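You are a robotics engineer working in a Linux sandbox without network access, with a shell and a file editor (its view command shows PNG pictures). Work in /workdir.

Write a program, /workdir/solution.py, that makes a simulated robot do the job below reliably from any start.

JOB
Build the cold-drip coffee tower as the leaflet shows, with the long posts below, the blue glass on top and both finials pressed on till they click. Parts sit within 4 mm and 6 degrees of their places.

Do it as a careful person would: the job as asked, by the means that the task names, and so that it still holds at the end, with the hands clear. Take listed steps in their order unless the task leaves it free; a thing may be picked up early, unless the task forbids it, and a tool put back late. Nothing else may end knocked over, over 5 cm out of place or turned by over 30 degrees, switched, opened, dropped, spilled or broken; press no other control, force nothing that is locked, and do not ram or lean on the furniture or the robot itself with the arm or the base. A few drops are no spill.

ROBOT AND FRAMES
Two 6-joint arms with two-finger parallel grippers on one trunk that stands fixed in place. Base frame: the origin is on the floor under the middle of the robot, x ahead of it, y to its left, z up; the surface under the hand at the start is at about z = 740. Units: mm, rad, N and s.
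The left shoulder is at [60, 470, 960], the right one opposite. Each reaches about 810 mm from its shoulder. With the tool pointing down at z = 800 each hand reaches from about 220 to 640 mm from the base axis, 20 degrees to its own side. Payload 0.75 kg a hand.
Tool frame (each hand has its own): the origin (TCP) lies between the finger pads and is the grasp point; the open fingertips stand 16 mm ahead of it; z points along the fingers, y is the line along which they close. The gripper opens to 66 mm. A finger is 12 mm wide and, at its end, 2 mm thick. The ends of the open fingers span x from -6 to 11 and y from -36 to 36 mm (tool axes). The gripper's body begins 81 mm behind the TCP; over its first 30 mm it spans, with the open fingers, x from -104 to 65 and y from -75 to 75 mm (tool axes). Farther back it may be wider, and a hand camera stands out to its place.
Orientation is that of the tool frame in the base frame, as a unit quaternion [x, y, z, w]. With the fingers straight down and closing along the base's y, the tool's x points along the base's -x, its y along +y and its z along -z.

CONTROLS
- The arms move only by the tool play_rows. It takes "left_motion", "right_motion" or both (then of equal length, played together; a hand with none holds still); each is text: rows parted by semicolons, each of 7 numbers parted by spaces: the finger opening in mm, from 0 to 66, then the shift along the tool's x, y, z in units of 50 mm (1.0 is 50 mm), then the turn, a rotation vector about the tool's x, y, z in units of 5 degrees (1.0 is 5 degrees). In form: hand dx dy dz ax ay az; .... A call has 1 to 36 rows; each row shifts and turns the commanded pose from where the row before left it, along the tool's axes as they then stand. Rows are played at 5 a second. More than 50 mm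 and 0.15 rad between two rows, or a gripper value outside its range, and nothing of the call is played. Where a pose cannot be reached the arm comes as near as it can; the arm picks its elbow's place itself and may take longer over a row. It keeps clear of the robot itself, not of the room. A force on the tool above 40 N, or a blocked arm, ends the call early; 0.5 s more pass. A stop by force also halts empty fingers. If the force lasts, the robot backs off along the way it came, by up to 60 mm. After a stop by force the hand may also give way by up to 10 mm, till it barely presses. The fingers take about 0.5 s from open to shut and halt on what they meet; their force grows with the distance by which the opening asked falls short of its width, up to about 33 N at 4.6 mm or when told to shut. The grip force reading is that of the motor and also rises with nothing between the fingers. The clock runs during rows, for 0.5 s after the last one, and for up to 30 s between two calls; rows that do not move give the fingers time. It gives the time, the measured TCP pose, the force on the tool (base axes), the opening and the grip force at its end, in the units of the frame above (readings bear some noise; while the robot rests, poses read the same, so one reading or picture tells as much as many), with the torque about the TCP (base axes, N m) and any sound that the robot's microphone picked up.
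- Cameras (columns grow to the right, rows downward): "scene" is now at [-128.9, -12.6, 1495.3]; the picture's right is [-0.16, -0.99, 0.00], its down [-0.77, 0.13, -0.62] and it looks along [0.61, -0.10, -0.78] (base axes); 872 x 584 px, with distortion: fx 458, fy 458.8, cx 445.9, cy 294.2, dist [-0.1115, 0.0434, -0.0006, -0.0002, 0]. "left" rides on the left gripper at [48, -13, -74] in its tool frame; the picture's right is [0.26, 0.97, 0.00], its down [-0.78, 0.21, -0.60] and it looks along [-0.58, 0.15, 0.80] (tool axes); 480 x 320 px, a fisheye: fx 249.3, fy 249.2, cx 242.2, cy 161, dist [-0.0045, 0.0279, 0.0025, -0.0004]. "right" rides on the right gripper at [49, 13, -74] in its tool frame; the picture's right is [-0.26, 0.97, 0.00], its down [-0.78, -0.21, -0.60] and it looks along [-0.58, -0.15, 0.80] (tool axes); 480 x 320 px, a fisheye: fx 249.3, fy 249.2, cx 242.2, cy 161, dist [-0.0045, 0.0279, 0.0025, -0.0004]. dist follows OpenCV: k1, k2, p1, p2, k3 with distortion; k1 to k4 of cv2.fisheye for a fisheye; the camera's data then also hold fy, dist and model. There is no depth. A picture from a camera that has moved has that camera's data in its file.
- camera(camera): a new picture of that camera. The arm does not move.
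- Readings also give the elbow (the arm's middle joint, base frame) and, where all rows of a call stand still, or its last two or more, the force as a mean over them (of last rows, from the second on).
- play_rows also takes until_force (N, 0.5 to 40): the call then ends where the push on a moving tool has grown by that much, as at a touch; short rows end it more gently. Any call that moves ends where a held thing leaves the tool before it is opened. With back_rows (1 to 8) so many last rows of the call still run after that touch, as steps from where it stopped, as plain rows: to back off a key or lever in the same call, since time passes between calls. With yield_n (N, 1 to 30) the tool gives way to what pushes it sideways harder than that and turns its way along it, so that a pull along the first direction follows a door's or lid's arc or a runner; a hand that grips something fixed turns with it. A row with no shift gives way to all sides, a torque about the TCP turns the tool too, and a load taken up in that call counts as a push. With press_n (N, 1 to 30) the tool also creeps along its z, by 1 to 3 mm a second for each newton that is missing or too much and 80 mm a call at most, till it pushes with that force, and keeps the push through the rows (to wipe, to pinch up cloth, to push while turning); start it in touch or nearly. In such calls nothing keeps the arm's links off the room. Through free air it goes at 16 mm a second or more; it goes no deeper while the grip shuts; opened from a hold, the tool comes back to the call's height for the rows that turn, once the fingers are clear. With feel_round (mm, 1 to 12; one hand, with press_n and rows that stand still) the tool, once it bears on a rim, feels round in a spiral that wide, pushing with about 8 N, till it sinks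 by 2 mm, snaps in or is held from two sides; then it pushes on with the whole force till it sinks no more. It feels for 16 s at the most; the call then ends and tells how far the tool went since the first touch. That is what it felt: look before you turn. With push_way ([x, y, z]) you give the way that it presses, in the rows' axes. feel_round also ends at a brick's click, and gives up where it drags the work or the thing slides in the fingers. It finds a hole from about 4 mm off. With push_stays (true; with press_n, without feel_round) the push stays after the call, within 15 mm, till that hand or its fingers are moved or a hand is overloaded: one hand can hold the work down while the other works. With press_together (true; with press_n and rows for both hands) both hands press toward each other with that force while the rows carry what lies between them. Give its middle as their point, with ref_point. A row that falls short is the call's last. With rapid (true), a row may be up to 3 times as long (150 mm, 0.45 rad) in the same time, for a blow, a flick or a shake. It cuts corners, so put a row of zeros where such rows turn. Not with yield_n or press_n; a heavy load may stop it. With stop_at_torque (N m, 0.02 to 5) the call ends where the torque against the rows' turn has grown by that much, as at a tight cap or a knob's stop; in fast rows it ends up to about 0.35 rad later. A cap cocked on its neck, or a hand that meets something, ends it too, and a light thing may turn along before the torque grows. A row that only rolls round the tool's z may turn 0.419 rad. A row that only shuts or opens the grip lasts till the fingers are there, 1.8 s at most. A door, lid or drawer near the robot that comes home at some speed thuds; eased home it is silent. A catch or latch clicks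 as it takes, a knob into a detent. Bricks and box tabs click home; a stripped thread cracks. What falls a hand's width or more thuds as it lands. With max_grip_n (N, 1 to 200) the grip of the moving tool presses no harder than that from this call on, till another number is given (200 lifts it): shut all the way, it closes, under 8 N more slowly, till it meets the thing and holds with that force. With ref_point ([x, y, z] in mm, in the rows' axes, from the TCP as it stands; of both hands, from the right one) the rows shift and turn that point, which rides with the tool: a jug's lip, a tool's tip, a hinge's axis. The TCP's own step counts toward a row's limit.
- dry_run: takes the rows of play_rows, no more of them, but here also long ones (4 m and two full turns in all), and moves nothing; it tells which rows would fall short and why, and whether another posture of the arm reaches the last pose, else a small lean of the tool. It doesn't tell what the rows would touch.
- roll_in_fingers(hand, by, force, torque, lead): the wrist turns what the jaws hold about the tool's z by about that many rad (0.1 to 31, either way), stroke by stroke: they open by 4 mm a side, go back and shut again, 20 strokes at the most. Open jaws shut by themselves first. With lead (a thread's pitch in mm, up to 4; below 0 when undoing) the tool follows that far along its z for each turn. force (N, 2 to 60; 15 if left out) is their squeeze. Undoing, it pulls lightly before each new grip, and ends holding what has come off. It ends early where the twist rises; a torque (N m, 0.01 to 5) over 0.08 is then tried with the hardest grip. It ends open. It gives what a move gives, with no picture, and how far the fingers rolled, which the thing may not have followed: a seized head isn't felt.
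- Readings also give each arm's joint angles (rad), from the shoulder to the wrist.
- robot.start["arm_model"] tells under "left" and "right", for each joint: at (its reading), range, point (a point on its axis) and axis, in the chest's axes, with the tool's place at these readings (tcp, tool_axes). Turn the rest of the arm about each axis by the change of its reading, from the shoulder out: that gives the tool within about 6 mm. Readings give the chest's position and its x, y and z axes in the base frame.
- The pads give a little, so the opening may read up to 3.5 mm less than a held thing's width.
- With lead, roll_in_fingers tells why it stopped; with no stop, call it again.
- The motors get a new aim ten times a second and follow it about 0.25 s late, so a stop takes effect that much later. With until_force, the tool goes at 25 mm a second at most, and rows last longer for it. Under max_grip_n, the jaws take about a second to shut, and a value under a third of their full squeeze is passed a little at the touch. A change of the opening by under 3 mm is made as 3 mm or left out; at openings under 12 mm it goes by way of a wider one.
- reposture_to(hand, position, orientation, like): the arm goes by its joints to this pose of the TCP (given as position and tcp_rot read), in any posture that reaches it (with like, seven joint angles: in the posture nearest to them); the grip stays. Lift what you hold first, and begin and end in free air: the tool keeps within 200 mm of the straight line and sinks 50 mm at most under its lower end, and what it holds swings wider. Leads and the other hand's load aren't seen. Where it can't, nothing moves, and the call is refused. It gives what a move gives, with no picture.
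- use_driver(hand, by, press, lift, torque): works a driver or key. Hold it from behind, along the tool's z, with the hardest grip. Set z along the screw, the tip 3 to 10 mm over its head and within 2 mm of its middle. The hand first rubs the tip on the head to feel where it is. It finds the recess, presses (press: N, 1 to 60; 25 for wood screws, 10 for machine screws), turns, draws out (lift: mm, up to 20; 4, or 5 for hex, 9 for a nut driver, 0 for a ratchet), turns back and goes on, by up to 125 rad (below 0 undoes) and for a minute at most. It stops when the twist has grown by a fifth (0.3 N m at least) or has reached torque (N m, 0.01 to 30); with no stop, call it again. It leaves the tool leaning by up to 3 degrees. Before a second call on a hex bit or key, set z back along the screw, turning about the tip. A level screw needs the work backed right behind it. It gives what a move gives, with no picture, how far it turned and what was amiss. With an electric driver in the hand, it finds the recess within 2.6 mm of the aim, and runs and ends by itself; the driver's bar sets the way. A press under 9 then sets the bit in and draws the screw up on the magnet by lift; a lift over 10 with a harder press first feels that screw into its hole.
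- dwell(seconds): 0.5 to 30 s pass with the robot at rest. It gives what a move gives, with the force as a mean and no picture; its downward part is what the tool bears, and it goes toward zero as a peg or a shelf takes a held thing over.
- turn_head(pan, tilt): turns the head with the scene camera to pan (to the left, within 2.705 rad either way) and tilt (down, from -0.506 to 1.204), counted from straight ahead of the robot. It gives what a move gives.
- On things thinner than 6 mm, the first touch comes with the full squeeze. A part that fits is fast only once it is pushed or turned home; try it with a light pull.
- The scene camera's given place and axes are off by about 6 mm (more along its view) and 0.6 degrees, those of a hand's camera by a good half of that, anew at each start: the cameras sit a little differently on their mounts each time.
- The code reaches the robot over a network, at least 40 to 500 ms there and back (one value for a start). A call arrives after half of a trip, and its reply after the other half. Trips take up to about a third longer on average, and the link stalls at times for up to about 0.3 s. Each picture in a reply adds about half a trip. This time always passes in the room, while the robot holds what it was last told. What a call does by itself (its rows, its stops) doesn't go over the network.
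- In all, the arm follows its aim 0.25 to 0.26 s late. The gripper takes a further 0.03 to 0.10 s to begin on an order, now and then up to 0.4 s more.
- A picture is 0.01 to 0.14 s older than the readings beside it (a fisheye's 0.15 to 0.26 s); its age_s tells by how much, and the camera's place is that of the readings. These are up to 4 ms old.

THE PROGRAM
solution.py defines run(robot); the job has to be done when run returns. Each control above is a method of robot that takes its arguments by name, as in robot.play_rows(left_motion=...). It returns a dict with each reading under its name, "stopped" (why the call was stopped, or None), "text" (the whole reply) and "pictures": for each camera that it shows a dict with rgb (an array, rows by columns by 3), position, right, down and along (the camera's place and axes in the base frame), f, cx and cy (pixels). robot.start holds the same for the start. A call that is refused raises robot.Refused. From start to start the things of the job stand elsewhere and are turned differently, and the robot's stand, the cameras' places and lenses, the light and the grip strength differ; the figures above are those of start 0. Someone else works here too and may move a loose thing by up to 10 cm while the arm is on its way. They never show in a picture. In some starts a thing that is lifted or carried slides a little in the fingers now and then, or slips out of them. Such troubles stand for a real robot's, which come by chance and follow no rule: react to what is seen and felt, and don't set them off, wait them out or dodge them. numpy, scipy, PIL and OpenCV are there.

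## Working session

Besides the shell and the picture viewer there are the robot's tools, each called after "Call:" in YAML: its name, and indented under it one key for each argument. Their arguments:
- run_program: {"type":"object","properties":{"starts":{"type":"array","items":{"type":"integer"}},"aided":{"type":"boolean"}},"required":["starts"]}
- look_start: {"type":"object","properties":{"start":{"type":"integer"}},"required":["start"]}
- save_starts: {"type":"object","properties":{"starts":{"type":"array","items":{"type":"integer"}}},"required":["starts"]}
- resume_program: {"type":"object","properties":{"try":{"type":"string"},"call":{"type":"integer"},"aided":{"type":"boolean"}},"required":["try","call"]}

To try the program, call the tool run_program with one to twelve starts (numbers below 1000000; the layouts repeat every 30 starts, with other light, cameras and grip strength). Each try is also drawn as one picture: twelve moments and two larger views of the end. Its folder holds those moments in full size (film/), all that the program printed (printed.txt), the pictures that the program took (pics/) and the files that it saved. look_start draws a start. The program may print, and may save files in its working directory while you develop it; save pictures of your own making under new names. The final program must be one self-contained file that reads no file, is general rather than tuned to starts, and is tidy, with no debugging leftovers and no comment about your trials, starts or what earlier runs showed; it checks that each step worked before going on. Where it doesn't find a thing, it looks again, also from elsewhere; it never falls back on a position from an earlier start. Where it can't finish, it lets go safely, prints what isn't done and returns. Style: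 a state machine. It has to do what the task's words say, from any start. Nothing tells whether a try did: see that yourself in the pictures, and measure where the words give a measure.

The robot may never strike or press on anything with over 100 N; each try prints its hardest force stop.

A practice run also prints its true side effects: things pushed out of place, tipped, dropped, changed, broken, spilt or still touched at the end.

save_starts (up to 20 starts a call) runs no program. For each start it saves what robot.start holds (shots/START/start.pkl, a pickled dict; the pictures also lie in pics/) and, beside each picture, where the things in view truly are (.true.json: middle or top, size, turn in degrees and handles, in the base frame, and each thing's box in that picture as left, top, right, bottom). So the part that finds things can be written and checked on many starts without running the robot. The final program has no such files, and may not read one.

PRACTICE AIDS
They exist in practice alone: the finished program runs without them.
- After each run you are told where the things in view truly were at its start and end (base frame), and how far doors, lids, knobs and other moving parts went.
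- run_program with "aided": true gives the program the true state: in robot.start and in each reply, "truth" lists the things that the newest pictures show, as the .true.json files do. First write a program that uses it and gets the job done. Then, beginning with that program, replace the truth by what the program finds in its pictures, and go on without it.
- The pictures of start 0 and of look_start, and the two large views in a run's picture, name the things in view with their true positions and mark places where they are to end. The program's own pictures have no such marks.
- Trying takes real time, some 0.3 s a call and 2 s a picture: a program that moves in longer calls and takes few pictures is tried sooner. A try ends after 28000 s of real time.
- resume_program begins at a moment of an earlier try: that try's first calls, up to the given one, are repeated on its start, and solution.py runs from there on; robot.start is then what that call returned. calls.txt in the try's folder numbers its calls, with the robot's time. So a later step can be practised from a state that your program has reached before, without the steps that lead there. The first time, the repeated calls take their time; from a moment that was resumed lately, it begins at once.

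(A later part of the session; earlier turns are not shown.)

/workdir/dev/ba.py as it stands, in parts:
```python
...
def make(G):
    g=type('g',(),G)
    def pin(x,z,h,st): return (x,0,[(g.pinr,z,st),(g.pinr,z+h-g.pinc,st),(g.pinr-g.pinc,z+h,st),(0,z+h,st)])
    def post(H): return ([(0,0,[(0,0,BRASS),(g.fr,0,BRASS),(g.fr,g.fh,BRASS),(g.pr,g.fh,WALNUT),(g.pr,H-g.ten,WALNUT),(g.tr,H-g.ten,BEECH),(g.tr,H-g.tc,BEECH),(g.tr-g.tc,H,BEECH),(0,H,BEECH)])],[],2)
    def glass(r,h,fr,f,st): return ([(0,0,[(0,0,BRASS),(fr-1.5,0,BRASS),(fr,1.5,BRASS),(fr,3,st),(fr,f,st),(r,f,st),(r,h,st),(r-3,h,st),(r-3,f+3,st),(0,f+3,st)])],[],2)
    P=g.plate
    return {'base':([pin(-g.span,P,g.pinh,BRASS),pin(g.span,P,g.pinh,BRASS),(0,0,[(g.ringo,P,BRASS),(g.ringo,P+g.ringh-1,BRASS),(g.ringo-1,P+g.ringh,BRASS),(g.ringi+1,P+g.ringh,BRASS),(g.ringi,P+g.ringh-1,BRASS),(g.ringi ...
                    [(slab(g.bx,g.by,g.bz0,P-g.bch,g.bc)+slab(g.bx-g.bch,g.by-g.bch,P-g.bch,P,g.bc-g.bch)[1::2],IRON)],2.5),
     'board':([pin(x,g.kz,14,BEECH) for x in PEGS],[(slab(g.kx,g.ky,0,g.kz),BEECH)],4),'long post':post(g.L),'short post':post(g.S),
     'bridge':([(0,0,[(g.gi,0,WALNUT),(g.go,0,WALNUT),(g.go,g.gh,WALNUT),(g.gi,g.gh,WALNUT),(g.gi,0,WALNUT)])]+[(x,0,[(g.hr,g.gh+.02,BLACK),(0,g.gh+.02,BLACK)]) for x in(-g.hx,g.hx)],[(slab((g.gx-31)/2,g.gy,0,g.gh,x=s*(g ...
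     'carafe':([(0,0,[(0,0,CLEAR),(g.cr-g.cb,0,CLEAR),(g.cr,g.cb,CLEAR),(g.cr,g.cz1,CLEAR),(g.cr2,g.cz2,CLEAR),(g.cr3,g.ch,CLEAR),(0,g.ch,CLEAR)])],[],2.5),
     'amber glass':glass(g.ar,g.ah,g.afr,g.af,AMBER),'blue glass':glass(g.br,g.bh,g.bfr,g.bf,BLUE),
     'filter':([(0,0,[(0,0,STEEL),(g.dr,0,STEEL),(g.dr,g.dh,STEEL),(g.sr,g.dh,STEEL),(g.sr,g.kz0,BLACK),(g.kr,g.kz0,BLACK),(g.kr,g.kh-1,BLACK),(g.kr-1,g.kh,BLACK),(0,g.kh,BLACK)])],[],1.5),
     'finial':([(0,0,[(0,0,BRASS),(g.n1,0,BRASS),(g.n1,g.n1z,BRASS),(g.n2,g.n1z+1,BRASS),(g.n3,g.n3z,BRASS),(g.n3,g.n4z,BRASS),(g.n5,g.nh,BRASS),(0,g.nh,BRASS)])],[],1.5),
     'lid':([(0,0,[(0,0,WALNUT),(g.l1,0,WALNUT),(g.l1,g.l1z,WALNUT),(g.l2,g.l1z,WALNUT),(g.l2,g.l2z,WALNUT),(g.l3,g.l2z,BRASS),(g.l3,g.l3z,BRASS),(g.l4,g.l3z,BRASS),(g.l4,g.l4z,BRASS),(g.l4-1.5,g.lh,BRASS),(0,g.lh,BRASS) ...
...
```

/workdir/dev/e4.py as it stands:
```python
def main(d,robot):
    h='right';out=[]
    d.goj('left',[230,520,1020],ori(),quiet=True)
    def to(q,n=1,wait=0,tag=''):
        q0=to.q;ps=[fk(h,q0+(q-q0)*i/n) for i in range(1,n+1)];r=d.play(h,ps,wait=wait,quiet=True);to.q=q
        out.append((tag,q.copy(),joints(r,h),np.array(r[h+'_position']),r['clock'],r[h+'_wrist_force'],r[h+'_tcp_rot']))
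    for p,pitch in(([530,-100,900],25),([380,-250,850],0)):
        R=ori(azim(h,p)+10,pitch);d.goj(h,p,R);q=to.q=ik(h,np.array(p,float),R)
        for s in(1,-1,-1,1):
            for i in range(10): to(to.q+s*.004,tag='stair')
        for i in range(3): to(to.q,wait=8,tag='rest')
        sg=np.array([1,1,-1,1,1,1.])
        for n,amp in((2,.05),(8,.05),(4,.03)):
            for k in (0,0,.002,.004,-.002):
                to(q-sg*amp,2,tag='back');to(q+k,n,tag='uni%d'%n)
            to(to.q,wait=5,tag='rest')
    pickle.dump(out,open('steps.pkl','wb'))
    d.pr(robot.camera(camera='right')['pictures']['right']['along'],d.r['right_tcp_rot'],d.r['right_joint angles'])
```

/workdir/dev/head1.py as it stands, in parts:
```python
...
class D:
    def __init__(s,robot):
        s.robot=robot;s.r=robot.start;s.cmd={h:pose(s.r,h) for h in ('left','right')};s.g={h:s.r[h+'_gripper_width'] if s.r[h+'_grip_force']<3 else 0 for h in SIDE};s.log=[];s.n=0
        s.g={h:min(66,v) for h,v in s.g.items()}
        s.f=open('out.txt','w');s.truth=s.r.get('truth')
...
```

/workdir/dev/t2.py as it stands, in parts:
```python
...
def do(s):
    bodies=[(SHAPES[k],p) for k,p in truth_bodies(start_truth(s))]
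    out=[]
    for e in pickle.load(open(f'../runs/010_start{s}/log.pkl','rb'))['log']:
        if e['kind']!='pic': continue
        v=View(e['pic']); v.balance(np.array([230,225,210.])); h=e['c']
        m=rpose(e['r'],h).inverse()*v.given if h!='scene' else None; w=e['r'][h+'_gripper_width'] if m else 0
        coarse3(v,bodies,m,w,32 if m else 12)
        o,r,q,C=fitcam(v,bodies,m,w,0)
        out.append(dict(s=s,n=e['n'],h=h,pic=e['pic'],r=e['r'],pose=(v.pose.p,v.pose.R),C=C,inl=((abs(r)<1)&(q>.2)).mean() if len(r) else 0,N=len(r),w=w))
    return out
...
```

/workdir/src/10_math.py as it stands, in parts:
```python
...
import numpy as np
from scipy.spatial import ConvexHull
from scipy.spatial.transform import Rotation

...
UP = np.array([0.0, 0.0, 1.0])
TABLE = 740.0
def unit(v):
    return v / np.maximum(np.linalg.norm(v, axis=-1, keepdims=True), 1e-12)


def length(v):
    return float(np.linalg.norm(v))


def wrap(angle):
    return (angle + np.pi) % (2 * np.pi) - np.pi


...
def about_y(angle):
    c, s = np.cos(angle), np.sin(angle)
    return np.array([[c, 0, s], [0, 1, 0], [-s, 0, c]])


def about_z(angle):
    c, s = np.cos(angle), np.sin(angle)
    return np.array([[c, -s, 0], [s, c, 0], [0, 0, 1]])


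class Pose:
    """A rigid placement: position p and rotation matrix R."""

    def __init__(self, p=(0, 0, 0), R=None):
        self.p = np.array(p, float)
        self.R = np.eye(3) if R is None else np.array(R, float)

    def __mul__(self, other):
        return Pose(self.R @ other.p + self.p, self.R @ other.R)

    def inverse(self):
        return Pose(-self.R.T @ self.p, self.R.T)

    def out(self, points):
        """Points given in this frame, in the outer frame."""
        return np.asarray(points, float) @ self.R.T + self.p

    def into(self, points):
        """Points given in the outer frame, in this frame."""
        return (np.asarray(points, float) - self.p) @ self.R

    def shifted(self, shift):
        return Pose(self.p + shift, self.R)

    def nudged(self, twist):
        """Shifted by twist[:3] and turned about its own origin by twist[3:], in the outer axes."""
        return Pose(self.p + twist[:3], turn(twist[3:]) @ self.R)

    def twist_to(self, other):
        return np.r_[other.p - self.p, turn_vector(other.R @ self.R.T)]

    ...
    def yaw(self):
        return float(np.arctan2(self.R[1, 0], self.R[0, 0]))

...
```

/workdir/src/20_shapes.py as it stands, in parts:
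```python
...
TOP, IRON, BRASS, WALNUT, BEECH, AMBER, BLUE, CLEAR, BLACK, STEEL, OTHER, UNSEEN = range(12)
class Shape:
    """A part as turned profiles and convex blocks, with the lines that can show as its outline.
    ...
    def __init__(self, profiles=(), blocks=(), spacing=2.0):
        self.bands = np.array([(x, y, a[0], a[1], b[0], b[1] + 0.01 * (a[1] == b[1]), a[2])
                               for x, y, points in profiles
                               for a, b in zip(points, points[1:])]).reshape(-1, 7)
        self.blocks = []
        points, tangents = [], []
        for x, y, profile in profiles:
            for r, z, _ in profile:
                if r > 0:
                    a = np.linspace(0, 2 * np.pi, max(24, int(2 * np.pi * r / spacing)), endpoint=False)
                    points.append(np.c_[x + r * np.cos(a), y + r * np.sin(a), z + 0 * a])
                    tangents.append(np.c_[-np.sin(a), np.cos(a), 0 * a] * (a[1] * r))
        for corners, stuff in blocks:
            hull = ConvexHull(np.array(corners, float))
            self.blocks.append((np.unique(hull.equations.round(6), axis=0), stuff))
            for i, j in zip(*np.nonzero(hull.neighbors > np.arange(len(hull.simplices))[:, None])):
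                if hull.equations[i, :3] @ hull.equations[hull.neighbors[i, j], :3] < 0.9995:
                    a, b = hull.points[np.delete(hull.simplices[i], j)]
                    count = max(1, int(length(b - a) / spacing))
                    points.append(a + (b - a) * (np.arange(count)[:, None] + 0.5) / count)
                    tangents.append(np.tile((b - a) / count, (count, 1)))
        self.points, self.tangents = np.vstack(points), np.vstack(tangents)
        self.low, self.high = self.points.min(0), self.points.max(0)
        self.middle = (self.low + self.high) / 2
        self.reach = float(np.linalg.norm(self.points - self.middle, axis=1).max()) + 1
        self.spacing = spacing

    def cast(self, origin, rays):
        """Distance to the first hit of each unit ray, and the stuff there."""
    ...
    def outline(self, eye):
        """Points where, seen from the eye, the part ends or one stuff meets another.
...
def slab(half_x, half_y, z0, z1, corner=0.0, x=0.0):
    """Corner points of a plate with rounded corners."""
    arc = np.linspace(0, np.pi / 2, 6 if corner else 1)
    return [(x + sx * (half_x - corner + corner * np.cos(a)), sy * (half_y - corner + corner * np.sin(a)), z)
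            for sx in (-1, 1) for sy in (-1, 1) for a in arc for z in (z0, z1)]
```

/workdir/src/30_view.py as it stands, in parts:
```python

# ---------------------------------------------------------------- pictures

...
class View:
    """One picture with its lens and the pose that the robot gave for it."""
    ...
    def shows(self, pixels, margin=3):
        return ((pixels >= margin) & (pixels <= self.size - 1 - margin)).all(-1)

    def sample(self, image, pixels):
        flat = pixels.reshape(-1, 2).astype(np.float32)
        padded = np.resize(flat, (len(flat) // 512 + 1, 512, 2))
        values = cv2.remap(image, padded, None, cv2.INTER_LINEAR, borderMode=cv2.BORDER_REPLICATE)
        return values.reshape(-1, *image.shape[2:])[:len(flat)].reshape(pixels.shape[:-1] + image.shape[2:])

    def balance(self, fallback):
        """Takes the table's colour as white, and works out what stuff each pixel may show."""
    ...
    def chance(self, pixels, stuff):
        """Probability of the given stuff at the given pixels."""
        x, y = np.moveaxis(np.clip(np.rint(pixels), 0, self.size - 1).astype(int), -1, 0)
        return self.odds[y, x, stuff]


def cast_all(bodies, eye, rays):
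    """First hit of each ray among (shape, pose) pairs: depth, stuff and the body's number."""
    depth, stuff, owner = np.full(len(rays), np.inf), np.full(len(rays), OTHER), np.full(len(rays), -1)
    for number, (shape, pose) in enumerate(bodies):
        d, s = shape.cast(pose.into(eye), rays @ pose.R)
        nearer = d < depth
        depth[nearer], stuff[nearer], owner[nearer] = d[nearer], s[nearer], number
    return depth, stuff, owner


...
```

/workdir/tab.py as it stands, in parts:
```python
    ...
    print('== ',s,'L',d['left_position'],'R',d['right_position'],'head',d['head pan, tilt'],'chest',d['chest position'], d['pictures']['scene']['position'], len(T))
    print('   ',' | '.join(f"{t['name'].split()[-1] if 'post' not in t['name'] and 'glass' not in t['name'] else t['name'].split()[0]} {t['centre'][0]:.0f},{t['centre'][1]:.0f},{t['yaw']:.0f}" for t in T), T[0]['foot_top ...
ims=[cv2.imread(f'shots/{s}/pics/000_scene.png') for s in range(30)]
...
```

View /workdir/pics/a.png

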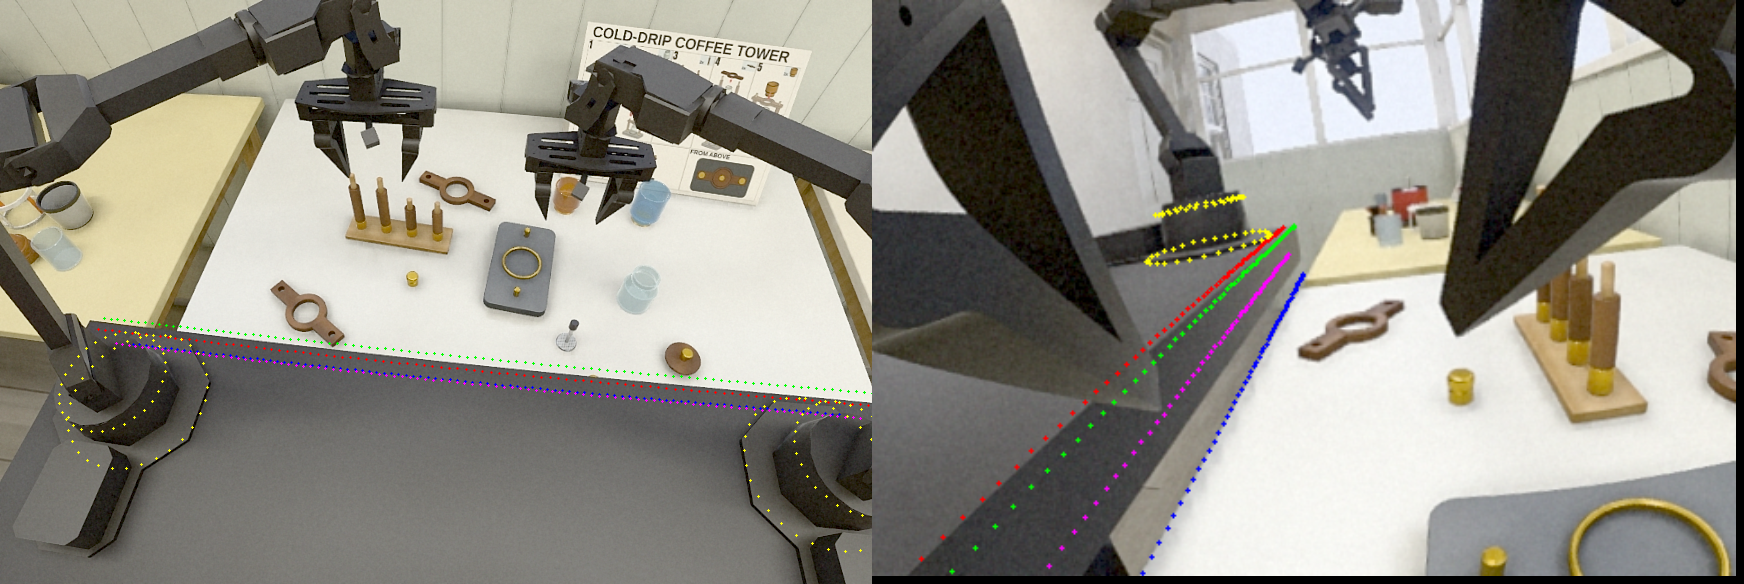

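```bash
cd /workdir; python3 - <<'E'
s=open('src/10_math.py').read()
s=s.replace("from scipy.spatial import ConvexHull\n","from scipy.linalg import block_diag\nfrom scipy.spatial import ConvexHull, cKDTree\n")
s=s.replace('''class Pose:
''','''def cross_matrix(v):
    return np.array([[0, -v[2], v[1]], [v[2], 0, -v[0]], [-v[1], v[0], 0]])


def lever(origin, axes=np.eye(3)):
    """Maps a small shift and turn, given along these axes about this origin, to one about the outer origin."""
    return np.block([[axes, cross_matrix(origin) @ axes], [np.zeros((3, 3)), axes]])


def heading(yaw, pitch):
    """Tool axes with the fingers raised by pitch from straight down, towards the bearing yaw."""
    return about_z(yaw) @ about_y(np.pi - pitch)


class Pose:
''')
open('src/10_math.py','w').write(s)
s=open('src/20_shapes.py').read()
s=s.replace('''        points, tangents = [], []
        for x, y, profile in profiles:''','''        points, tangents, skin = [], [], []
        for x, y, r0, z0, r1, z1, _ in self.bands:
            for t in np.linspace(0, 1, 2 + int(np.hypot(r1 - r0, z1 - z0) / 6)):
                r = r0 + t * (r1 - r0)
                a = np.linspace(0, 2 * np.pi, 1 + int(r), endpoint=False)
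                skin.append(np.c_[x + r * np.cos(a), y + r * np.sin(a), z0 + t * (z1 - z0) + 0 * a])
        for x, y, profile in profiles:''')
s=s.replace('''            for i, j in zip(*np.nonzero(''','''            for a, b, c in hull.points[hull.simplices]:
                count = 1 + int(max(length(b - a), length(c - a), length(c - b)) / 6)
                u, v = np.array(np.triu_indices(count + 1))[:, :, None] / count
                skin.append(a + u * (b - a) + (1 - v) * (c - a))
            for i, j in zip(*np.nonzero(''')
s=s.replace('''        self.low, self.high =''','''        skin = np.vstack(skin)
        self.skin = skin[np.unique(np.rint(skin / 5), axis=0, return_index=True)[1]]
        self.stuffs = sorted({int(kind) for kind in self.bands[:, 6]} | {kind for _, kind in self.blocks})
        self.low, self.high =''')
open('src/20_shapes.py','w').write(s)
E
cat > src/25_parts.py <<'E'

SPAN = 68.0          # from the tower's axis to a post's
PLATE = 20.5         # top of the base plate
PIN = 17.2           # length of a pin of the base
BRIDGE = 12.0        # thickness of a bridge
TENON = 23.2         # length of a post's tenon
FOOT = 20.6          # length of a glass's foot, which hangs through the bridge
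RACK = 9.7           # top of the peg board
PEGS = (-75.0, -25.0, 25.0, 75.0)


def post(height, x=0.0, z=0.0):
    shoulder = height - TENON
    return x, 0, [(r, z + h, stuff) for r, h, stuff in (
        (0, 0, BRASS), (9.6, 0, BRASS), (9.6, 21.8, BRASS), (9.55, 21.8, WALNUT), (9.55, shoulder, WALNUT),
        (4.9, shoulder, BEECH), (4.9, height - 1.4, BEECH), (3.5, height, BEECH), (0, height, BEECH))]


def glass(radius, height, stuff):
    return 0, 0, [(0, 0, BRASS), (19.3, 0, BRASS), (20.8, 1.5, BRASS), (20.8, 3, stuff), (20.8, FOOT, stuff),
                  (radius, FOOT, stuff), (radius, height, stuff), (radius - 3, height, stuff),
                  (radius - 3, FOOT + 3, stuff), (0, FOOT + 3, stuff)]


def pin(x, z, height, stuff):
    return x, 0, [(4.75, z, stuff), (4.75, z + height - 1, stuff), (3.75, z + height, stuff), (0, z + height, stuff)]


def finger(side):
    tip = [(x, y, 15.2) for x in (-1.45, 8.3) for y in (0.1, 1.8)]
    waist = [(-16.2, 4.25, -25), (16.4, 3.8, -25), (-16.2, 10.95, -25), (16.4, 19.5, -25)]
    root = [(-26, y, -39) for y in (7, 18)] + [(x, y, -80) for x in (-30, 22) for y in (8.5, 29)]
    knuckle = [(17.6 + 10.8 * np.cos(a), y, -50.3 + 10.8 * np.sin(a)) for a in np.arange(8) * np.pi / 4
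               for y in (6.5, 27)]
    blocks = [(tip + waist, BLACK), (waist + root, UNSEEN), (knuckle, UNSEEN)]
    return Shape(blocks=[(np.array(corners) * (1, side, 1), stuff) for corners, stuff in blocks], spacing=1.5)


BOARD = [(slab(99.8, 29.7, 0, RACK), BEECH)]
SHAPES = {
    "base": Shape([pin(-SPAN, PLATE, PIN, BRASS), pin(SPAN, PLATE, PIN, BRASS),
                   (0, 0, [(r, PLATE + z, BRASS) for r, z in (
                       (34.55, 0), (34.55, 5.7), (33.55, 6.7), (32.85, 6.7), (31.85, 5.7), (31.85, 0))])],
                  [(slab(94.9, 54.95, 3.2, PLATE - 1.6, 15.3) + slab(93.3, 53.35, 3.2, PLATE, 13.7)[1::2], IRON)],
                  spacing=2.5),
    "board": Shape([pin(x, RACK, 14, BEECH) for x in PEGS], BOARD, spacing=4),
    "full board": Shape([post(height, x, RACK) for height, x in zip((135, 135, 95, 95), PEGS)], BOARD, spacing=4),
    "long post": Shape([post(135)]),
    "short post": Shape([post(95)]),
    "bridge": Shape([(0, 0, [(r, z, WALNUT) for r, z in (
                        (23.8, 0), (35.55, 0), (35.55, BRIDGE), (23.8, BRIDGE), (23.8, 0))])],
                    [(slab(25.9, 13.9, 0, BRIDGE, x=x), WALNUT) for x in (-56.9, 56.9)], spacing=2.5),
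    "carafe": Shape([(0, 0, [(r, z, CLEAR) for r, z in (
                        (0, 0), (26.5, 0), (28.45, 2), (28.45, 48.7), (21.9, 65.1), (22.85, 76), (0, 76))])],
                    spacing=2.5),
    "amber glass": Shape([glass(27.5, 58, AMBER)]),
    "blue glass": Shape([glass(28.95, 80, BLUE)]),
    "filter": Shape([(0, 0, [(0, 0, STEEL), (17.6, 0, STEEL), (17.6, 3.2, STEEL), (2.9, 3.2, STEEL), (2.9, 53.9, BLACK),
                             (6.7, 53.9, BLACK), (6.7, 67, BLACK), (5.7, 68, BLACK), (0, 68, BLACK)])], spacing=1.5),
    "finial": Shape([(0, 0, [(r, z, BRASS) for r, z in (
                        (0, 0), (9.65, 0), (9.65, 12), (10.55, 17.9), (10.55, 21.7), (8.65, 24), (0, 24))])],
                    spacing=1.5),
    "lid": Shape([(0, 0, [(0, 0, WALNUT), (26, 0, WALNUT), (26, 7.9, WALNUT), (29.7, 7.9, WALNUT), (29.7, 11.5, WALNUT),
                          (6.5, 11.5, BRASS), (6.5, 22.9, BRASS), (8.6, 22.9, BRASS), (8.6, 29.5, BRASS),
                          (7.1, 30, BRASS), (0, 30, BRASS)])]),
}
FINGERS = {side: finger(side) for side in (-1, 1)}
E
cat > src/40_bodies.py <<'E'

# ---------------------------------------------------------------- what is believed about arms, cameras and parts

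class Belief:
    """One Gaussian over the errors of the arms, the cameras and the parts' poses; each owns a slot of it."""

    def __init__(self):
        self.mean, self.cov = np.zeros(0), np.zeros((0, 0))

    def slot(self, sigmas):
        first = len(self.mean)
        self.mean = np.r_[self.mean, np.zeros(len(sigmas))]
        self.cov = block_diag(self.cov, np.diag(np.square(sigmas)))
        return slice(first, len(self.mean))

    def forget(self, slot):
        self.mean[slot] = self.cov[slot] = self.cov[:, slot] = 0

    def loosen(self, slot, sigmas, axes=None):
        root = np.diag(sigmas) if axes is None else axes * sigmas
        self.cov[slot, slot] += root @ root.T

    def columns(self, slot, block):
        matrix = np.zeros((6, len(self.mean)))
        matrix[:, slot] = block
        return matrix


class Part:
    """A part whose pose is kept relative to its carrier: another part, an arm, or nothing (the table)."""

    def __init__(self, kind, belief):
        self.kind, self.shape, self.belief = kind, SHAPES[kind], belief
        self.slot = belief.slot(np.zeros(6))
        self.anchor = self.carrier = None

    @property
    def known(self):
        return self.anchor is not None

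    @property
    def local(self):
        return self.anchor.nudged(self.belief.mean[self.slot])

    @property
    def pose(self):
        return self.carrier.pose * self.local if self.carrier else self.local

    def put(self, pose, sigmas, carrier=None):
        self.carrier = carrier
        self.anchor = carrier.pose.inverse() * pose if carrier else pose
        self.belief.forget(self.slot)
        self.loosen(sigmas)

    def loosen(self, sigmas):
        """Allows for a shift and turn along the carrier's axes; a held part turns about the pads."""
        pivot = PAD - self.local.p if isinstance(self.carrier, Arm) else np.zeros(3)
        self.belief.loosen(self.slot, sigmas, lever(pivot))

    def motion(self):
        """How the part moves with each number of the belief."""
        if not self.carrier:
            return self.belief.columns(self.slot, lever(self.pose.p))
        return self.carrier.motion() + self.belief.columns(self.slot, lever(self.pose.p, self.carrier.pose.R))


class Finger:
    kind = "finger"

    def __init__(self, arm, side):
        self.arm, self.side, self.shape, self.slot = arm, side, FINGERS[side], None

    @property
    def pose(self):
        return self.arm.pose * Pose((0, self.side * self.arm.opening / 2 + self.arm.pad[1], 0))

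    def motion(self):
        return self.arm.motion() + self.arm.belief.columns(self.arm.jaw, np.r_[self.arm.pose.R[:, 1], 0, 0, 0][:, None])


class HeadCamera:
    name = "scene"

    def __init__(self, belief):
        self.belief = belief
        self.slot = belief.slot([4, 4, 7, 0.008, 0.008, 0.008])
        self.given = self.white = None

    def register(self, view):
        self.given = view.given

    @property
    def pose(self):
        return self.given * Pose().nudged(self.belief.mean[self.slot])

    def motion(self):
        return self.belief.columns(self.slot, lever(self.pose.p, self.given.R))


class HandCamera:
    def __init__(self, arm, picture):
        self.arm, self.name, self.belief, self.slot = arm, arm.name, arm.belief, arm.slot
        self.mount = arm.ideal(arm.q)[0].inverse() * View(picture).given
        self.error = self.belief.slot([3.2, 3.2, 3.2, 0.005, 0.005, 0.005])
        self.white = None

    def register(self, view):
        """Follows the joints' creep since the last reading, which the picture's own pose tells."""
        tool, points, axes = self.arm.ideal(self.arm.q)
        scale = np.array([1, 1, 1, 500, 500, 500])
        rates = np.c_[np.cross(axes, tool.p - points), axes].T * scale[:, None]
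        twist = tool.twist_to(view.given * self.mount.inverse()) * scale
        self.arm.q = self.arm.q + np.linalg.solve(rates.T @ rates + 900 * np.eye(6), rates.T @ twist)

    @property
    def local(self):
        return self.mount.nudged(self.belief.mean[self.error])

    @property
    def pose(self):
        return self.arm.pose * self.local

    def motion(self):
        return self.arm.motion() + self.belief.columns(self.error, lever(self.pose.p, self.arm.pose.R))


PAD = np.array([2.5, 0.0, 6.0])       # middle of the pads in the tool frame
WIDE = 66.0
UPPER_ARM = np.array([59.55, 0.0, 300.0])
FOREARM, HAND = 300.0, 199.7
LIMITS = np.array([[-3.0, -1.75, 0.5, -3.0, -1.75, -3.0], [3.0, 1.17, 2.9, 3.0, 2.1, 3.0]])
SLOP = np.full(6, 0.0007)

# Balls that cover the hand (x, y, z, radius in the tool frame), and a finger from its pad outward.
HAND_BALLS = np.array([(0, 0, -122, 38), (0, 0, -160, 36), (0, 0, -200, 44), (-87, 0, -122, 33), (-50, 0, -135, 24),
                       (55, 13, -84, 14), (38, 13, -92, 12)]
                      + [(x, y, -92, 20) for x in (-12, 19) for y in (-60, -30, 0, 30, 60)], float)
FINGER_BALLS = np.array([(3.4, 1, 11, 5), (2.5, 4, 1, 8.5), (1, 7, -12, 12.5), (6, 13, -30, 14), (-10, 10, -30, 12),
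                         (15, 16, -50, 16), (-12, 15, -52, 18), (0, 18, -70, 22)], float)
LINK_RADII = np.array([50, 40, 38, 42, 55, 42, 36, 40, 46], float)


class Arm:
    """An arm's joints as read, and the model that tells where its hand truly is."""

    def __init__(self, name, belief, start):
        self.name, self.belief = name, belief
        self.side = -1 if name == "left" else 1
        self.shoulder = np.array([60.0, -470.0 * self.side, 960.0])
        self.stand = belief.slot([2.5, 2.5, 2, 0.004, 0.004, 0.003])
        self.offsets = belief.slot([0.012, 0.009, 0.009, 0.035, 0.022, 0.03])
        self.slop = belief.slot(SLOP)
        self.slot = slice(self.stand.start, self.slop.stop)
        self.jaw = belief.slot([0.7])
        self.q = self.opening = self.squeeze = self.read_pose = None
        self.read(start)
        self.fingers = [Finger(self, side) for side in (-1, 1)]
        self.camera = HandCamera(self, start["pictures"][name])
        self.held = None

    def read(self, reply):
        self.q = np.delete(np.array(reply[self.name + "_joint angles"], float), 2)
        self.opening = float(reply[self.name + "_gripper_width"])
        self.squeeze = float(reply[self.name + "_grip_force"])
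        self.read_pose = Pose(reply[self.name + "_position"],
                              Rotation.from_quat(reply[self.name + "_tcp_rot"]).as_matrix())

    def ideal(self, q):
        """The tool's pose in a faultless arm, with a point on each joint's axis and that axis."""
        s = self.side
        upper = about_z(s * q[0]) @ about_y(q[1])
        fore = upper @ about_y(q[2])
        wrist = fore @ about_z(s * q[3]) @ about_y(q[4])
        elbow = self.shoulder + upper @ UPPER_ARM
        centre = elbow + FOREARM * fore[:, 2]
        return (Pose(centre + HAND * wrist[:, 2], wrist @ about_z(s * q[5])),
                np.array([self.shoulder, self.shoulder, elbow, centre, centre, centre]),
                np.array([s * UP, upper[:, 1], upper[:, 1], s * fore[:, 2], wrist[:, 1], s * wrist[:, 2]]))

    def errors(self):
        mean = self.belief.mean
        stand = Pose(self.shoulder).nudged(mean[self.stand]) * Pose(-self.shoulder)
        return stand, mean[self.offsets] + mean[self.slop]

    def tool(self, q):
        stand, offsets = self.errors()
        return stand * self.ideal(q + offsets)[0]

    def joints(self, pose, near=None):
        """The readings at which the tool truly has this pose, or None if it is out of reach."""
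        stand, offsets = self.errors()
        pose = stand.inverse() * pose
        x, y, z = pose.p - HAND * pose.R[:, 2] - self.shoulder
        far, upper = length((x, y, z)), length(UPPER_ARM)
        if not 50 < far < upper + FOREARM:
            return None
        crook, bearing = np.arctan2(UPPER_ARM[0], UPPER_ARM[2]), np.arctan2(y, x)
        lift = np.arctan2(np.hypot(x, y), z) - np.arccos((far ** 2 + upper ** 2 - FOREARM ** 2) / (2 * far * upper))
        bend = np.arccos((far ** 2 - upper ** 2 - FOREARM ** 2) / (2 * upper * FOREARM))
        m = (about_z(bearing) @ about_y(lift + bend)).T @ pose.R
        wrist = np.array([self.side * np.arctan2(m[1, 2], m[0, 2]), np.arccos(np.clip(m[2, 2], -1, 1)),
                          self.side * np.arctan2(m[2, 1], -m[2, 0])])
        if abs(wrap(wrist[0] - (0 if near is None else near[3]))) > np.pi / 2:
            wrist = wrap(wrist * (1, -1, 1) + (np.pi, 0, np.pi))
        q = np.r_[self.side * bearing, lift - crook, bend + crook, wrist] - offsets
        return q if (LIMITS[0] < q).all() and (q < LIMITS[1]).all() else None

    @property
    def pose(self):
        return self.tool(self.q)

    @property
    def pad(self):
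        return PAD + (0, self.belief.mean[self.jaw][0], 0)

    def bearing(self, point):
        return float(np.arctan2(point[1] - self.shoulder[1], point[0] - self.shoulder[0]))

    def motion(self):
        _, points, axes = self.ideal(self.q + self.errors()[1])
        turns = np.c_[np.cross(points, axes), axes].T
        return self.belief.columns(self.slot, np.c_[lever(self.shoulder), turns, turns])

    def balls(self, q, opening):
        """Balls (x, y, z, radius) that cover the links, then the hand, then the fingers."""
        stand, offsets = self.errors()
        tool, points, _ = self.ideal(q + offsets)
        links = np.vstack([np.linspace(points[1], points[2], 5), np.linspace(points[2], points[3], 6)[1:-1]])
        local = np.vstack([HAND_BALLS * (1, self.side, 1, 1)]
                          + [(FINGER_BALLS + (0, opening / 2, 0, 0)) * (1, side, 1, 1) for side in (-1, 1)])
        return np.c_[stand.out(np.vstack([links, tool.out(local[:, :3])])), np.r_[LINK_RADII, local[:, 3]]]
E
python3 - <<'E'
s=open('/workdir/src/30_view.py').read()
i=s.index('def cast_all')
s=s[:i]+'''DECK_FRONT, DECK_TOP = 170.0, 833.0      # the robot's own deck, which carries the arms


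def cast_all(bodies, eye, rays):
    """First hit of each ray among (shape, pose) pairs: depth, stuff and the body's number."""
    depth, stuff, owner = np.full(len(rays), np.inf), np.full(len(rays), OTHER), np.full(len(rays), -1)
    for number, (shape, pose) in enumerate(bodies):
        d, s = shape.cast(pose.into(eye), rays @ pose.R)
        nearer = d < depth
        depth[nearer], stuff[nearer], owner[nearer] = d[nearer], s[nearer], number
    return depth, stuff, owner


def screened(eye, points, balls):
    """Which points the robot's deck or one of the balls hides from the eye."""
    sight = points - eye
    far = np.linalg.norm(sight, axis=1)[:, None]
    along = sight / far @ (balls[:, :3] - eye).T
    miss = ((balls[:, :3] - eye) ** 2).sum(1) - along ** 2
    hidden = ((miss < balls[:, 3] ** 2) & (along > 0) & (along < far)).any(1)
    if eye[0] < DECK_FRONT:
        hidden |= eye[2] + sight[:, 2] * (DECK_FRONT + 4 - eye[0]) / np.maximum(sight[:, 0], 1e-6) < DECK_TOP
    return hidden


class Outlines:
    """The outline points that the wanted bodies should show in a view, about one in every few pixels."""

    def __init__(self, view, bodies, wanted, balls, step=3.0):
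        eye, found = view.pose.p, []
        for number in wanted:
            shape, pose = bodies[number]
            middle = pose.out(shape.middle)
            spread = view.focal[0] * shape.reach / max(length(middle - eye) - shape.reach, 1)
            if not view.shows(view.pixels(middle), -2 * spread):
                continue
            points, tangents, across, inside = shape.outline(pose.into(eye))
            world, tangents = pose.out(points), tangents @ pose.R.T
            pixels = view.pixels(world)
            pieces = np.linalg.norm(view.pixels(world + tangents) - pixels, axis=1)
            marks = np.floor(np.cumsum(np.minimum(pieces, step)) / np.clip(pieces.sum() / 60, step / 2, step))
            keep = (np.diff(marks, prepend=0) > 0) & view.shows(pixels, 4) & ~screened(eye, world, balls)
            found.append((np.full(keep.sum(), number), world[keep], tangents[keep], (across @ pose.R.T)[keep],
                          inside[keep]))
        empty = (np.zeros(0, int), *np.zeros((3, 0, 3)), np.zeros(0, int))
        owner, world, tangents, across, inside = (np.concatenate(c) for c in zip(empty, *found))
        sight = world - eye
        far = np.linalg.norm(sight, axis=1)
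        pixel = (far / view.focal[0])[:, None] * across
        rays = np.vstack([sight + k * pixel for k in (-1.2, -0.2, 0.2, 1.5, 3.5)])
        depth, stuff, hit = (a.reshape(5, -1) for a in cast_all(bodies, eye, unit(rays)))
        keep = ((hit[1] == owner) & (stuff[0] == inside) & (stuff[1] == inside) & (stuff[2] != inside)
                & (stuff[3] != inside) & (stuff[2] == stuff[3]) & (depth[2] > far - 4)
                & ~((stuff[4] == UNSEEN) | ((stuff[4] == BLACK) & (depth[4] < far - 4))))
        self.owner, self.world, self.inside = owner[keep], world[keep], inside[keep]
        self.trust = np.where(world[:, 2] < TABLE + 4, 0.15, np.where(depth[2] - far < 4, 0.5, 1.0))[keep]
        self.pixels = view.pixels(self.world)
        along = unit(view.pixels(self.world + 0.1 * unit(tangents[keep])) - self.pixels)
        normal = along[:, ::-1] * (1, -1)
        outward = view.pixels(self.world + 0.1 * across[keep]) - self.pixels
        self.normal = normal * np.sign((normal * outward).sum(1))[:, None]
        rates = (view.pixels(self.world[:, None] + 0.05 * np.eye(3)) - self.pixels[:, None]).transpose(0, 2, 1) / 0.05
        self.rates = np.concatenate([rates, np.cross(self.world[:, None], rates)], 2)

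    def match(self, view, chosen, shifts, blur):
        """For each set of pixel shifts of the chosen points, how much more their stuff shows inside than outside."""
        steps = (1.5 + blur * (np.arange(len(chosen)) * 0.618 % 1))[:, None] * self.normal[chosen]
        pixels, stuff = self.pixels[chosen] + shifts, self.inside[chosen]
        return (view.chance(pixels - steps, stuff) - view.chance(pixels + steps, stuff)).mean(-1)

    def search(self, view, reach):
        """Looks along each point's normal for its edge: the offset in pixels and a quality from 0 to 1."""
        steps = np.arange(-2 * int(reach + 4), 2 * int(reach + 4) + 1) / 2
        line = self.pixels[:, None] + steps[:, None] * self.normal[:, None]
        side = self.normal[:, None, ::-1] * (1, -1)
        colour = sum(view.sample(view.rgb, line + k * side) for k in (-1, 0, 1)) / (3 * view.white)
        own = view.chance(line, self.inside[:, None])
        slope = np.linalg.norm(colour[:, 9:-5] - colour[:, 5:-9], axis=2)
        inner = np.maximum(own[:, 2:-12], own[:, 4:-10])
        outer = np.minimum(own[:, 10:-4], own[:, 12:-2])
        peak = (slope >= np.roll(slope, 1, 1)) & (slope > np.roll(slope, -1, 1))
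        offsets = steps[7:-7]
        quality = peak * np.tanh(slope / 0.1) ** 2 * np.sqrt(inner) * (1 - 0.85 * outer) * (np.abs(offsets) <= reach)
        best = (quality * np.exp(-0.5 * (offsets / reach) ** 2)).argmax(1)
        rows = np.arange(len(best))
        left, top, right = (slope[rows, np.clip(best + k, 0, len(offsets) - 1)] for k in (-2, 0, 2))
        fine = np.clip(0.5 * (left - right) / np.minimum(left - 2 * top + right, -1e-6), -0.5, 0.5)
        return offsets[best] + fine, quality[rows, best]
'''
open('/workdir/src/30_view.py','w').write(s)
E
cat > src/45_world.py <<'E'

# ---------------------------------------------------------------- seeing

FEW_POINTS = 12      # with fewer outline points in view, a picture tells nothing about a body
AGREES = 0.42        # share of a body's outline that has to be found for the body to count as seen


def on_table(shift, turn_angle=0.0):
    return np.array([shift, shift, 0, 0, 0, turn_angle])


def anyhow(shift, turn_angle):
    return np.array([shift] * 3 + [turn_angle] * 3)


class World:
    """The arms, cameras and parts, and the fitting of their models to pictures."""

    def __init__(self, start):
        self.belief = Belief()
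        self.random = np.random.default_rng(0)
        self.arms = [Arm(name, self.belief, start) for name in ("left", "right")]
        self.head = HeadCamera(self.belief)
        self.parts = [Part(kind, self.belief) for kind in (
            "base", "board", "long post", "long post", "short post", "short post", "bridge", "bridge", "blue glass",
            "carafe", "amber glass", "lid", "finial", "finial", "filter")]
        self.base, self.board = self.parts[:2]

    def other(self, arm):
        return self.arms[arm is self.arms[0]]

    def bodies(self):
        return [part for part in self.parts if part.known] + [finger for arm in self.arms for finger in arm.fingers]

    def screens(self, camera):
        """Balls that stand for whatever of the arms may hide things from this camera."""
        count = len(LINK_RADII)
        return np.vstack([arm.balls(arm.q, arm.opening)[:count + len(HAND_BALLS) * (arm.camera is not camera)]
                          for arm in self.arms])

    def open_view(self, camera, picture):
        view = View(picture)
        camera.register(view)
        view.pose = camera.pose
        view.balance(np.array([225.0, 222.0, 215.0]) if camera.white is None else camera.white)
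        camera.white = view.white
        return view

    def outlines(self, view, camera, wanted, step=3.0):
        bodies = self.bodies()
        view.pose = camera.pose
        return Outlines(view, [(body.shape, body.pose) for body in bodies],
                        [bodies.index(body) for body in wanted], self.screens(camera), step)

    def jump(self, view, camera, wanted, slot):
        """Moves one slot of the belief, within its spread, to where the wanted bodies match the colours best."""
        values, vectors = np.linalg.eigh(self.belief.cov[slot, slot])
        root = vectors * np.sqrt(np.maximum(values, 0))
        lines, bodies, own = self.outlines(view, camera, wanted, 4.0), self.bodies(), camera.motion()
        if len(lines.owner) < FEW_POINTS:
            return
        chosen = np.arange(0, len(lines.owner), 1 + len(lines.owner) // 250)
        motions = {number: (bodies[number].motion() - own)[:, slot] @ root for number in set(lines.owner)}
        rates = np.array([lines.rates[i] @ motions[lines.owner[i]] for i in chosen])
        sizes, vectors = np.linalg.eigh(np.einsum("pik,pil->kl", rates, rates) / len(chosen))
        sizes = np.sqrt(np.maximum(sizes, 1e-9))
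        if sizes.max() < 1.5:
            return
        rates, best, spread = rates @ vectors, np.zeros(len(sizes)), 1.3 * sizes.max()
        for count in (1500, 500, 300, 200, 200):
            tries = best + self.random.normal(size=(count, len(sizes))) * np.minimum(1.3, spread / sizes) * (sizes > 0.7)
            tries[0] = best
            score = lines.match(view, chosen, (rates @ tries.T).transpose(2, 0, 1), min(spread / 2, 8))
            best = tries[(score - 0.004 * (tries ** 2).sum(1)).argmax()]
            if spread < 1.5:
                break
            spread /= 2.8
        self.belief.mean[slot] += root @ vectors @ best

    def evidence(self, view, camera, wanted, reach):
        """What the edges near the outlines say about the belief, and for each body in view the share found."""
        lines, bodies, own = self.outlines(view, camera, wanted), self.bodies(), camera.motion()
        offsets, quality = lines.search(view, reach)
        size = len(self.belief.mean)
        information, pull, shares = np.zeros((size, size)), np.zeros(size), {}
        for number in np.unique(lines.owner):
            body, mine = bodies[number], lines.owner == number
            if mine.sum() < FEW_POINTS:
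                continue
            miss, trust = offsets[mine], lines.trust[mine]
            shares[body] = np.average((np.abs(miss) < 0.45 * reach + 0.2) & (quality[mine] > 0.2), weights=trust)
            middle = lines.world[mine].mean(0)
            rates = np.c_[np.einsum("pi,pik->pk", lines.normal[mine], lines.rates[mine]) @ lever(middle), 1 + 0 * miss]
            scale = 0.3 * reach
            weights = trust * quality[mine] / (1 + (miss / scale) ** 2) / scale ** 2 * 0.5
            shift = 0.08 + 0.12 * length(middle - view.pose.p) / view.focal[0]
            fault = np.square(np.r_[anyhow(shift, 0.1 * shift / 30), 0.3])
            local = rates.T @ (rates * weights[:, None])
            damping = np.linalg.inv(np.eye(7) + local * fault)
            motion = lever(-middle) @ (body.motion() - own)
            information += motion.T @ (damping @ local)[:6, :6] @ motion
            pull += motion.T @ (damping @ rates.T @ (weights * miss))[:6]
        return information, pull, shares

    def fit(self, view, camera, wanted=None):
        """Updates the belief from a view; tells for each body in it the share of its outline that was found."""
        belief, wanted = self.belief, list(self.bodies() if wanted is None else wanted)
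        prior, cov, shares = belief.mean.copy(), belief.cov, {}
        own = [finger for finger in wanted if finger.kind == "finger" and finger.arm.camera is camera]
        if own:
            self.jump(view, camera, own, camera.error)
        self.jump(view, camera, [body for body in wanted if body not in own and body.slot], camera.slot)
        for body in wanted:
            if body.slot and self.spread(body, view) > 1.2:
                self.jump(view, camera, [body], body.slot)
        for reach, least in ((4.5, 0.3), (3, 0.35), (2, AGREES), (2, AGREES)):
            information, pull, found = self.evidence(view, camera, wanted, reach)
            shares.update(found)
            if min(found.values(), default=1) < least:
                wanted = [body for body in wanted if found.get(body, 1) >= least]
                information, pull, _ = self.evidence(view, camera, wanted, reach)
            cov = np.linalg.solve(np.eye(len(prior)) + belief.cov @ information, belief.cov)
            belief.mean = prior + cov @ (pull + information @ (belief.mean - prior))
        belief.cov = (cov + cov.T) / 2
        view.pose = camera.pose
        return shares

    def spread(self, part, view):
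        """Roughly how many pixels the part may be off by its own uncertainty."""
        sigmas = np.sqrt(np.abs(np.diag(self.belief.cov)[part.slot]))
        return ((sigmas[:3].max() + sigmas[3:].max() * part.shape.reach) * view.focal[0]
                / length(part.pose.out(part.shape.middle) - view.pose.p))

    def likely_places(self, part, view, rests, area):
        """Poses on the table where the picture has the part's colours, the best first."""
        (x0, y0), (x1, y1) = area
        step = 3.0 if part.shape.reach < 40 else 5.0
        spots = np.stack(np.meshgrid(np.arange(x0, x1, step), np.arange(y0, y1, step), [0.0]), -1).reshape(-1, 3)
        colours = view.odds[..., part.shape.stuffs].sum(-1, keepdims=True)
        middles = view.pixels(spots + rests[0].out(part.shape.middle))
        size = 2 * int(0.6 * part.shape.reach * view.focal[0] / (view.pose.p[2] - TABLE + 100)) + 1
        near = cv2.blur(colours, (size, size))
        spots = spots[view.shows(middles, -10) & (view.sample(near, middles) > 0.12)]
        taken = [other.pose.out(other.shape.skin) for other in self.parts if other.known and other is not part]
        taken = cKDTree(np.vstack(taken + [np.zeros((1, 3))]))
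        probes = part.shape.skin[self.random.choice(len(part.shape.skin), 50)]
        if not len(spots):
            return
        scores = []
        for rest in rests:
            pixels = view.pixels(spots[:, None] + rest.out(probes))
            scores.append(np.where(view.shows(pixels), view.sample(colours[..., 0], pixels), 0.3).mean(1))
        scores = np.array(scores)
        while scores.max() > 0.25:
            r, s = np.unravel_index(scores.argmax(), scores.shape)
            pose = rests[r].shifted(spots[s])
            alike = [np.trace(rest.R.T @ pose.R) > 2.5 for rest in rests]
            scores[np.ix_(alike, np.linalg.norm(spots - spots[s], axis=1) < 0.3 * part.shape.reach + 8)] = 0
            if (taken.query(pose.out(probes), distance_upper_bound=4)[0] < 4).mean() < 0.08:
                yield pose

    def find(self, part, view, camera, rests, area):
        """Searches a view for the part in one of the resting poses; on success the belief holds it there."""
        belief, best = self.belief, (0.55, None)
        before = belief.mean.copy(), belief.cov.copy(), part.anchor, part.carrier
        for _, pose in zip(range(8), self.likely_places(part, view, rests, area)):
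            part.put(pose, on_table(5, 0.1 * (len(rests) > 1)))
            share = self.fit(view, camera, [part]).get(part, 0)
            if share > best[0]:
                best = share, part.pose
            belief.mean, belief.cov, part.anchor, part.carrier = before[0].copy(), before[1].copy(), *before[2:]
            if share > 0.8:
                break
        view.pose = camera.pose
        if best[1] is not None:
            part.put(best[1], on_table(5, 0.05 * (len(rests) > 1)))
        return best[1] is not None
E
cat > dev/lib.py <<'E'
import glob,pickle,json,os,sys,time
_src=''.join(open(f).read() for f in sorted(glob.glob('/workdir/src/*.py')))
open('/tmp/allsrc.py','w').write(_src)
exec(compile(_src,'/tmp/allsrc.py','exec'))
exec(open('/workdir/dev/common.py').read())
cv2.setNumThreads(1)
def start_truth(s):
    s%=30;T=[]
    for c in('scene','left','right'):
        for t in json.load(open(f'/workdir/shots/{s}/pics/000_{c}.true.json'))['things']:
            if not any(u['name']==t['name'] and u['centre']==t['centre'] for u in T): T.append(t)
    return T
def start_of(s): return pickle.load(open(f'/workdir/shots/{s}/start.pkl','rb'))
def truth_bodies(T):
    return [(NAMES[t['name']],Pose([*t['centre'][:2],740+RACK*(t['foot_top_z'][0]>745)],about_z(np.radians(t['yaw'])))) for t in T if t['name'] in NAMES]
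def truth_world(s,start=None):
    w=World(start or start_of(s))
    for k,p in truth_bodies(start_truth(s)):
        P=[x for x in w.parts if x.kind==k and not x.known]
        if P: P[0].put(p,on_table(.4,.006))
    return w
def grid(ims,cols,path='/workdir/pics/a.png'):
    ims=list(ims)
    h=max(i.shape[0] for i in ims);w=max(i.shape[1] for i in ims)
    ims=[cv2.copyMakeBorder(i,0,h-i.shape[0],0,w-i.shape[1],0) for i in ims]
    while len(ims)%cols: ims.append(ims[0]*0)
    cv2.imwrite(path,np.vstack([np.hstack(ims[i:i+cols]) for i in range(0,len(ims),cols)]))
E
cat > dev/common.py <<'E'
np.set_printoptions(precision=2,suppress=True,linewidth=200)
NAMES={'iron tower base':'base','long post':'long post','short post':'short post','wooden bridge':'bridge','small carafe':'carafe','amber brewing glass':'amber glass','stemmed filter':'filter','blue water glass':'blue glass','wooden lid':'lid','brass finial':'finial','peg board':'board'}
def overlay(w,view,cam,sc=2,text=''):
    o=w.outlines(view,cam,w.bodies());res,q=o.search(view,2) if len(o.owner) else ([],[])
    im=cv2.resize(np.clip(255*(view.rgb[...,::-1]/255)**.8,0,255).astype(np.uint8),None,fx=sc,fy=sc,interpolation=cv2.INTER_CUBIC)
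    for i,p in enumerate(o.pixels):
        c=(0,255,0) if abs(res[i])<1.1 and q[i]>.2 else (0,0,255)
        cv2.circle(im,tuple(np.rint(((p+.5)*sc-.5)*4).astype(int)),3,c,-1,cv2.LINE_AA,2)
    if cam.name!='scene': im=im[::-1,::-1].copy()
    cv2.putText(im,text,(3,14),0,.5,(255,0,255),1)
    return im
def fmt(sh): return ' '.join('%s:%d'%(b.kind[:5].replace(' ',''),v*100) for b,v in sh.items())
E
cat > dev/t3.py <<'E'
from lib import *
for s in map(int,sys.argv[1:]):
    L=pickle.load(open(f'../runs/010_start{s}/log.pkl','rb'));w=truth_world(s,L['start']);ims=[]
    cams={c.name:c for c in [w.head]+[a.camera for a in w.arms]};al=[];t0=time.time()
    for l in L['log']:
        if l['kind']!='pic':continue
        for a in w.arms:
            a.read(l['r']);w.belief.forget(a.slop);w.belief.loosen(a.slop,SLOP)
        c=cams[l['c']];v=w.open_view(c,l['pic']);p0=v.pose;sh=w.fit(v,c);al+=sh.values()
        if l['n']<30 or min(sh.values())<.3: print(l['n'],c.name,p0.twist_to(v.pose)*[1,1,1,1e3,1e3,1e3],v.white,fmt(sh))
        ims.append(overlay(w,v,c,1,str(l['n'])))
    print(s,'mean',np.mean(al),'t',(time.time()-t0)/len(ims))
    for a in w.arms: print(w.belief.mean[a.offsets]*1e3,a.camera.local.p,a.pad)
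    grid(ims[1:13],4)
E
cd dev; export OMP_NUM_THREADS=1 OPENBLAS_NUM_THREADS=1; python3 t3.py 0
```

```text
4 scene [ 0.47 -0.24 -2.34 -3.84  5.33  2.32] [232.06 218.36 199.28] base:94 board:98 long:85 long:84 short:93 short:88 bridg:99 bridg:98 blue:100 caraf:99 amber:59 lid:79 finia:95 finia:100 filte:100 finge:54 finge:83 finge:46
8 left [ 6.59 -3.67 -2.62 -7.14  1.29 47.83] [254.49 247.72 228.7 ] base:69 caraf:85 amber:37 lid:100 finia:100 finia:100 filte:100 finge:92 finge:98
12 left [ 0.09  1.24 -1.52  4.24 -7.31  9.1 ] [247.99 234.15 215.46] base:88 board:98 short:90 bridg:99 bridg:99 caraf:86 amber:36 finia:100 finia:100 filte:100 finge:96 finge:87
16 left [-0.16  0.1  -0.34 -0.33  0.75  0.4 ] [253.25 239.28 219.55] base:84 board:97 long:98 long:91 short:100 bridg:100 bridg:100 amber:34 lid:95 finia:96 finia:100 filte:100 finge:96 finge:96
20 left [-0.12  0.12 -0.07  0.53  0.82  1.  ] [225.56 212.1  194.78] base:92 board:95 long:100 long:95 short:88 bridg:100 bridg:99 amber:42 lid:88 finia:100 finia:100 filte:100 finge:100 finge:98
24 left [-0.81 -0.03 -0.23  0.74  1.02 -0.2 ] [229.9  216.91 199.36] base:87 blue:93 caraf:97 amber:100 finia:97 finia:99 filte:95 finge:91 finge:100 finge:75
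28 left [-0.07  0.06 -0.01  0.44  0.65  0.24] [225.01 212.19 194.72] base:83 board:98 short:88 bridg:97 amber:34 lid:96 filte:98 finge:98 finge:86
108 left [ 0.07  0.13  0.07  0.26 -0.4   0.22] [228.   214.31 196.07] base:26 board:100 long:88 long:56 short:100 bridg:95 bridg:98 amber:90 finia:100 filte:100 finge:81 finge:100
150 right [-0.02  0.05 -0.01  0.25 -0.41 -0.15] [243.02 236.3  219.42] caraf:65 amber:11 lid:90 finia:79 finge:100 finge:100
162 right [ 0.   -0.08 -0.02 -0.09  0.05  0.09] [246.88 240.5  223.75] base:87 blue:92 caraf:90 amber:19 lid:84 finia:97 finia:100 finge:93 finge:94
182 right [-0.02 -0.22 -0.16 -0.85  0.2  -0.27] [245.65 237.98 219.45] base:85 board:99 long:81 long:88 short:87 short:94 bridg:100 bridg:100 caraf:64 amber:28 lid:81 finge:85 finge:98
190 right [-0.21 -0.08  0.   -0.49  0.57  0.38] [237.26 230.94 214.17] base:95 board:100 long:91 long:89 short:91 short:98 bridg:92 bridg:100 caraf:89 amber:28 lid:88 filte:84 finge:96 finge:96
194 right [-0.13  0.03 -0.13 -0.19  0.16  0.43] [248.78 243.02 226.59] base:90 bridg:99 caraf:82 amber:26 lid:95 finge:87 finge:98
198 right [ 0.04  0.01 -0.14 -0.42  0.    0.29] [253.03 246.57 228.75] base:85 board:99 long:91 long:89 short:96 short:94 bridg:98 bridg:98 amber:22 finge:95 finge:100
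202 right [-0.04 -0.05 -0.2  -0.79 -0.15  0.76] [245.48 238.81 221.3 ] base:85 board:100 long:86 long:89 short:91 short:91 bridg:97 bridg:99 amber:26 finge:100 finge:100
206 right [-0.   -0.06 -0.03 -0.21 -0.01  0.19] [235.77 229.46 213.51] base:87 board:99 long:88 long:90 short:95 short:94 bridg:100 bridg:100 amber:28 finge:98 finge:98
0 mean 0.8952447827417115 t 0.2906803763829745
[  8.14   6.01  -2.51 -32.79  24.83  71.5 ] [ 45.67 -13.14 -70.86] [ 2.5  -0.26  6.  ]
[  8.08   1.56  -2.97 -27.22  27.14 -33.33] [ 49.54  16.89 -79.53] [2.5  0.97 6.  ]
```

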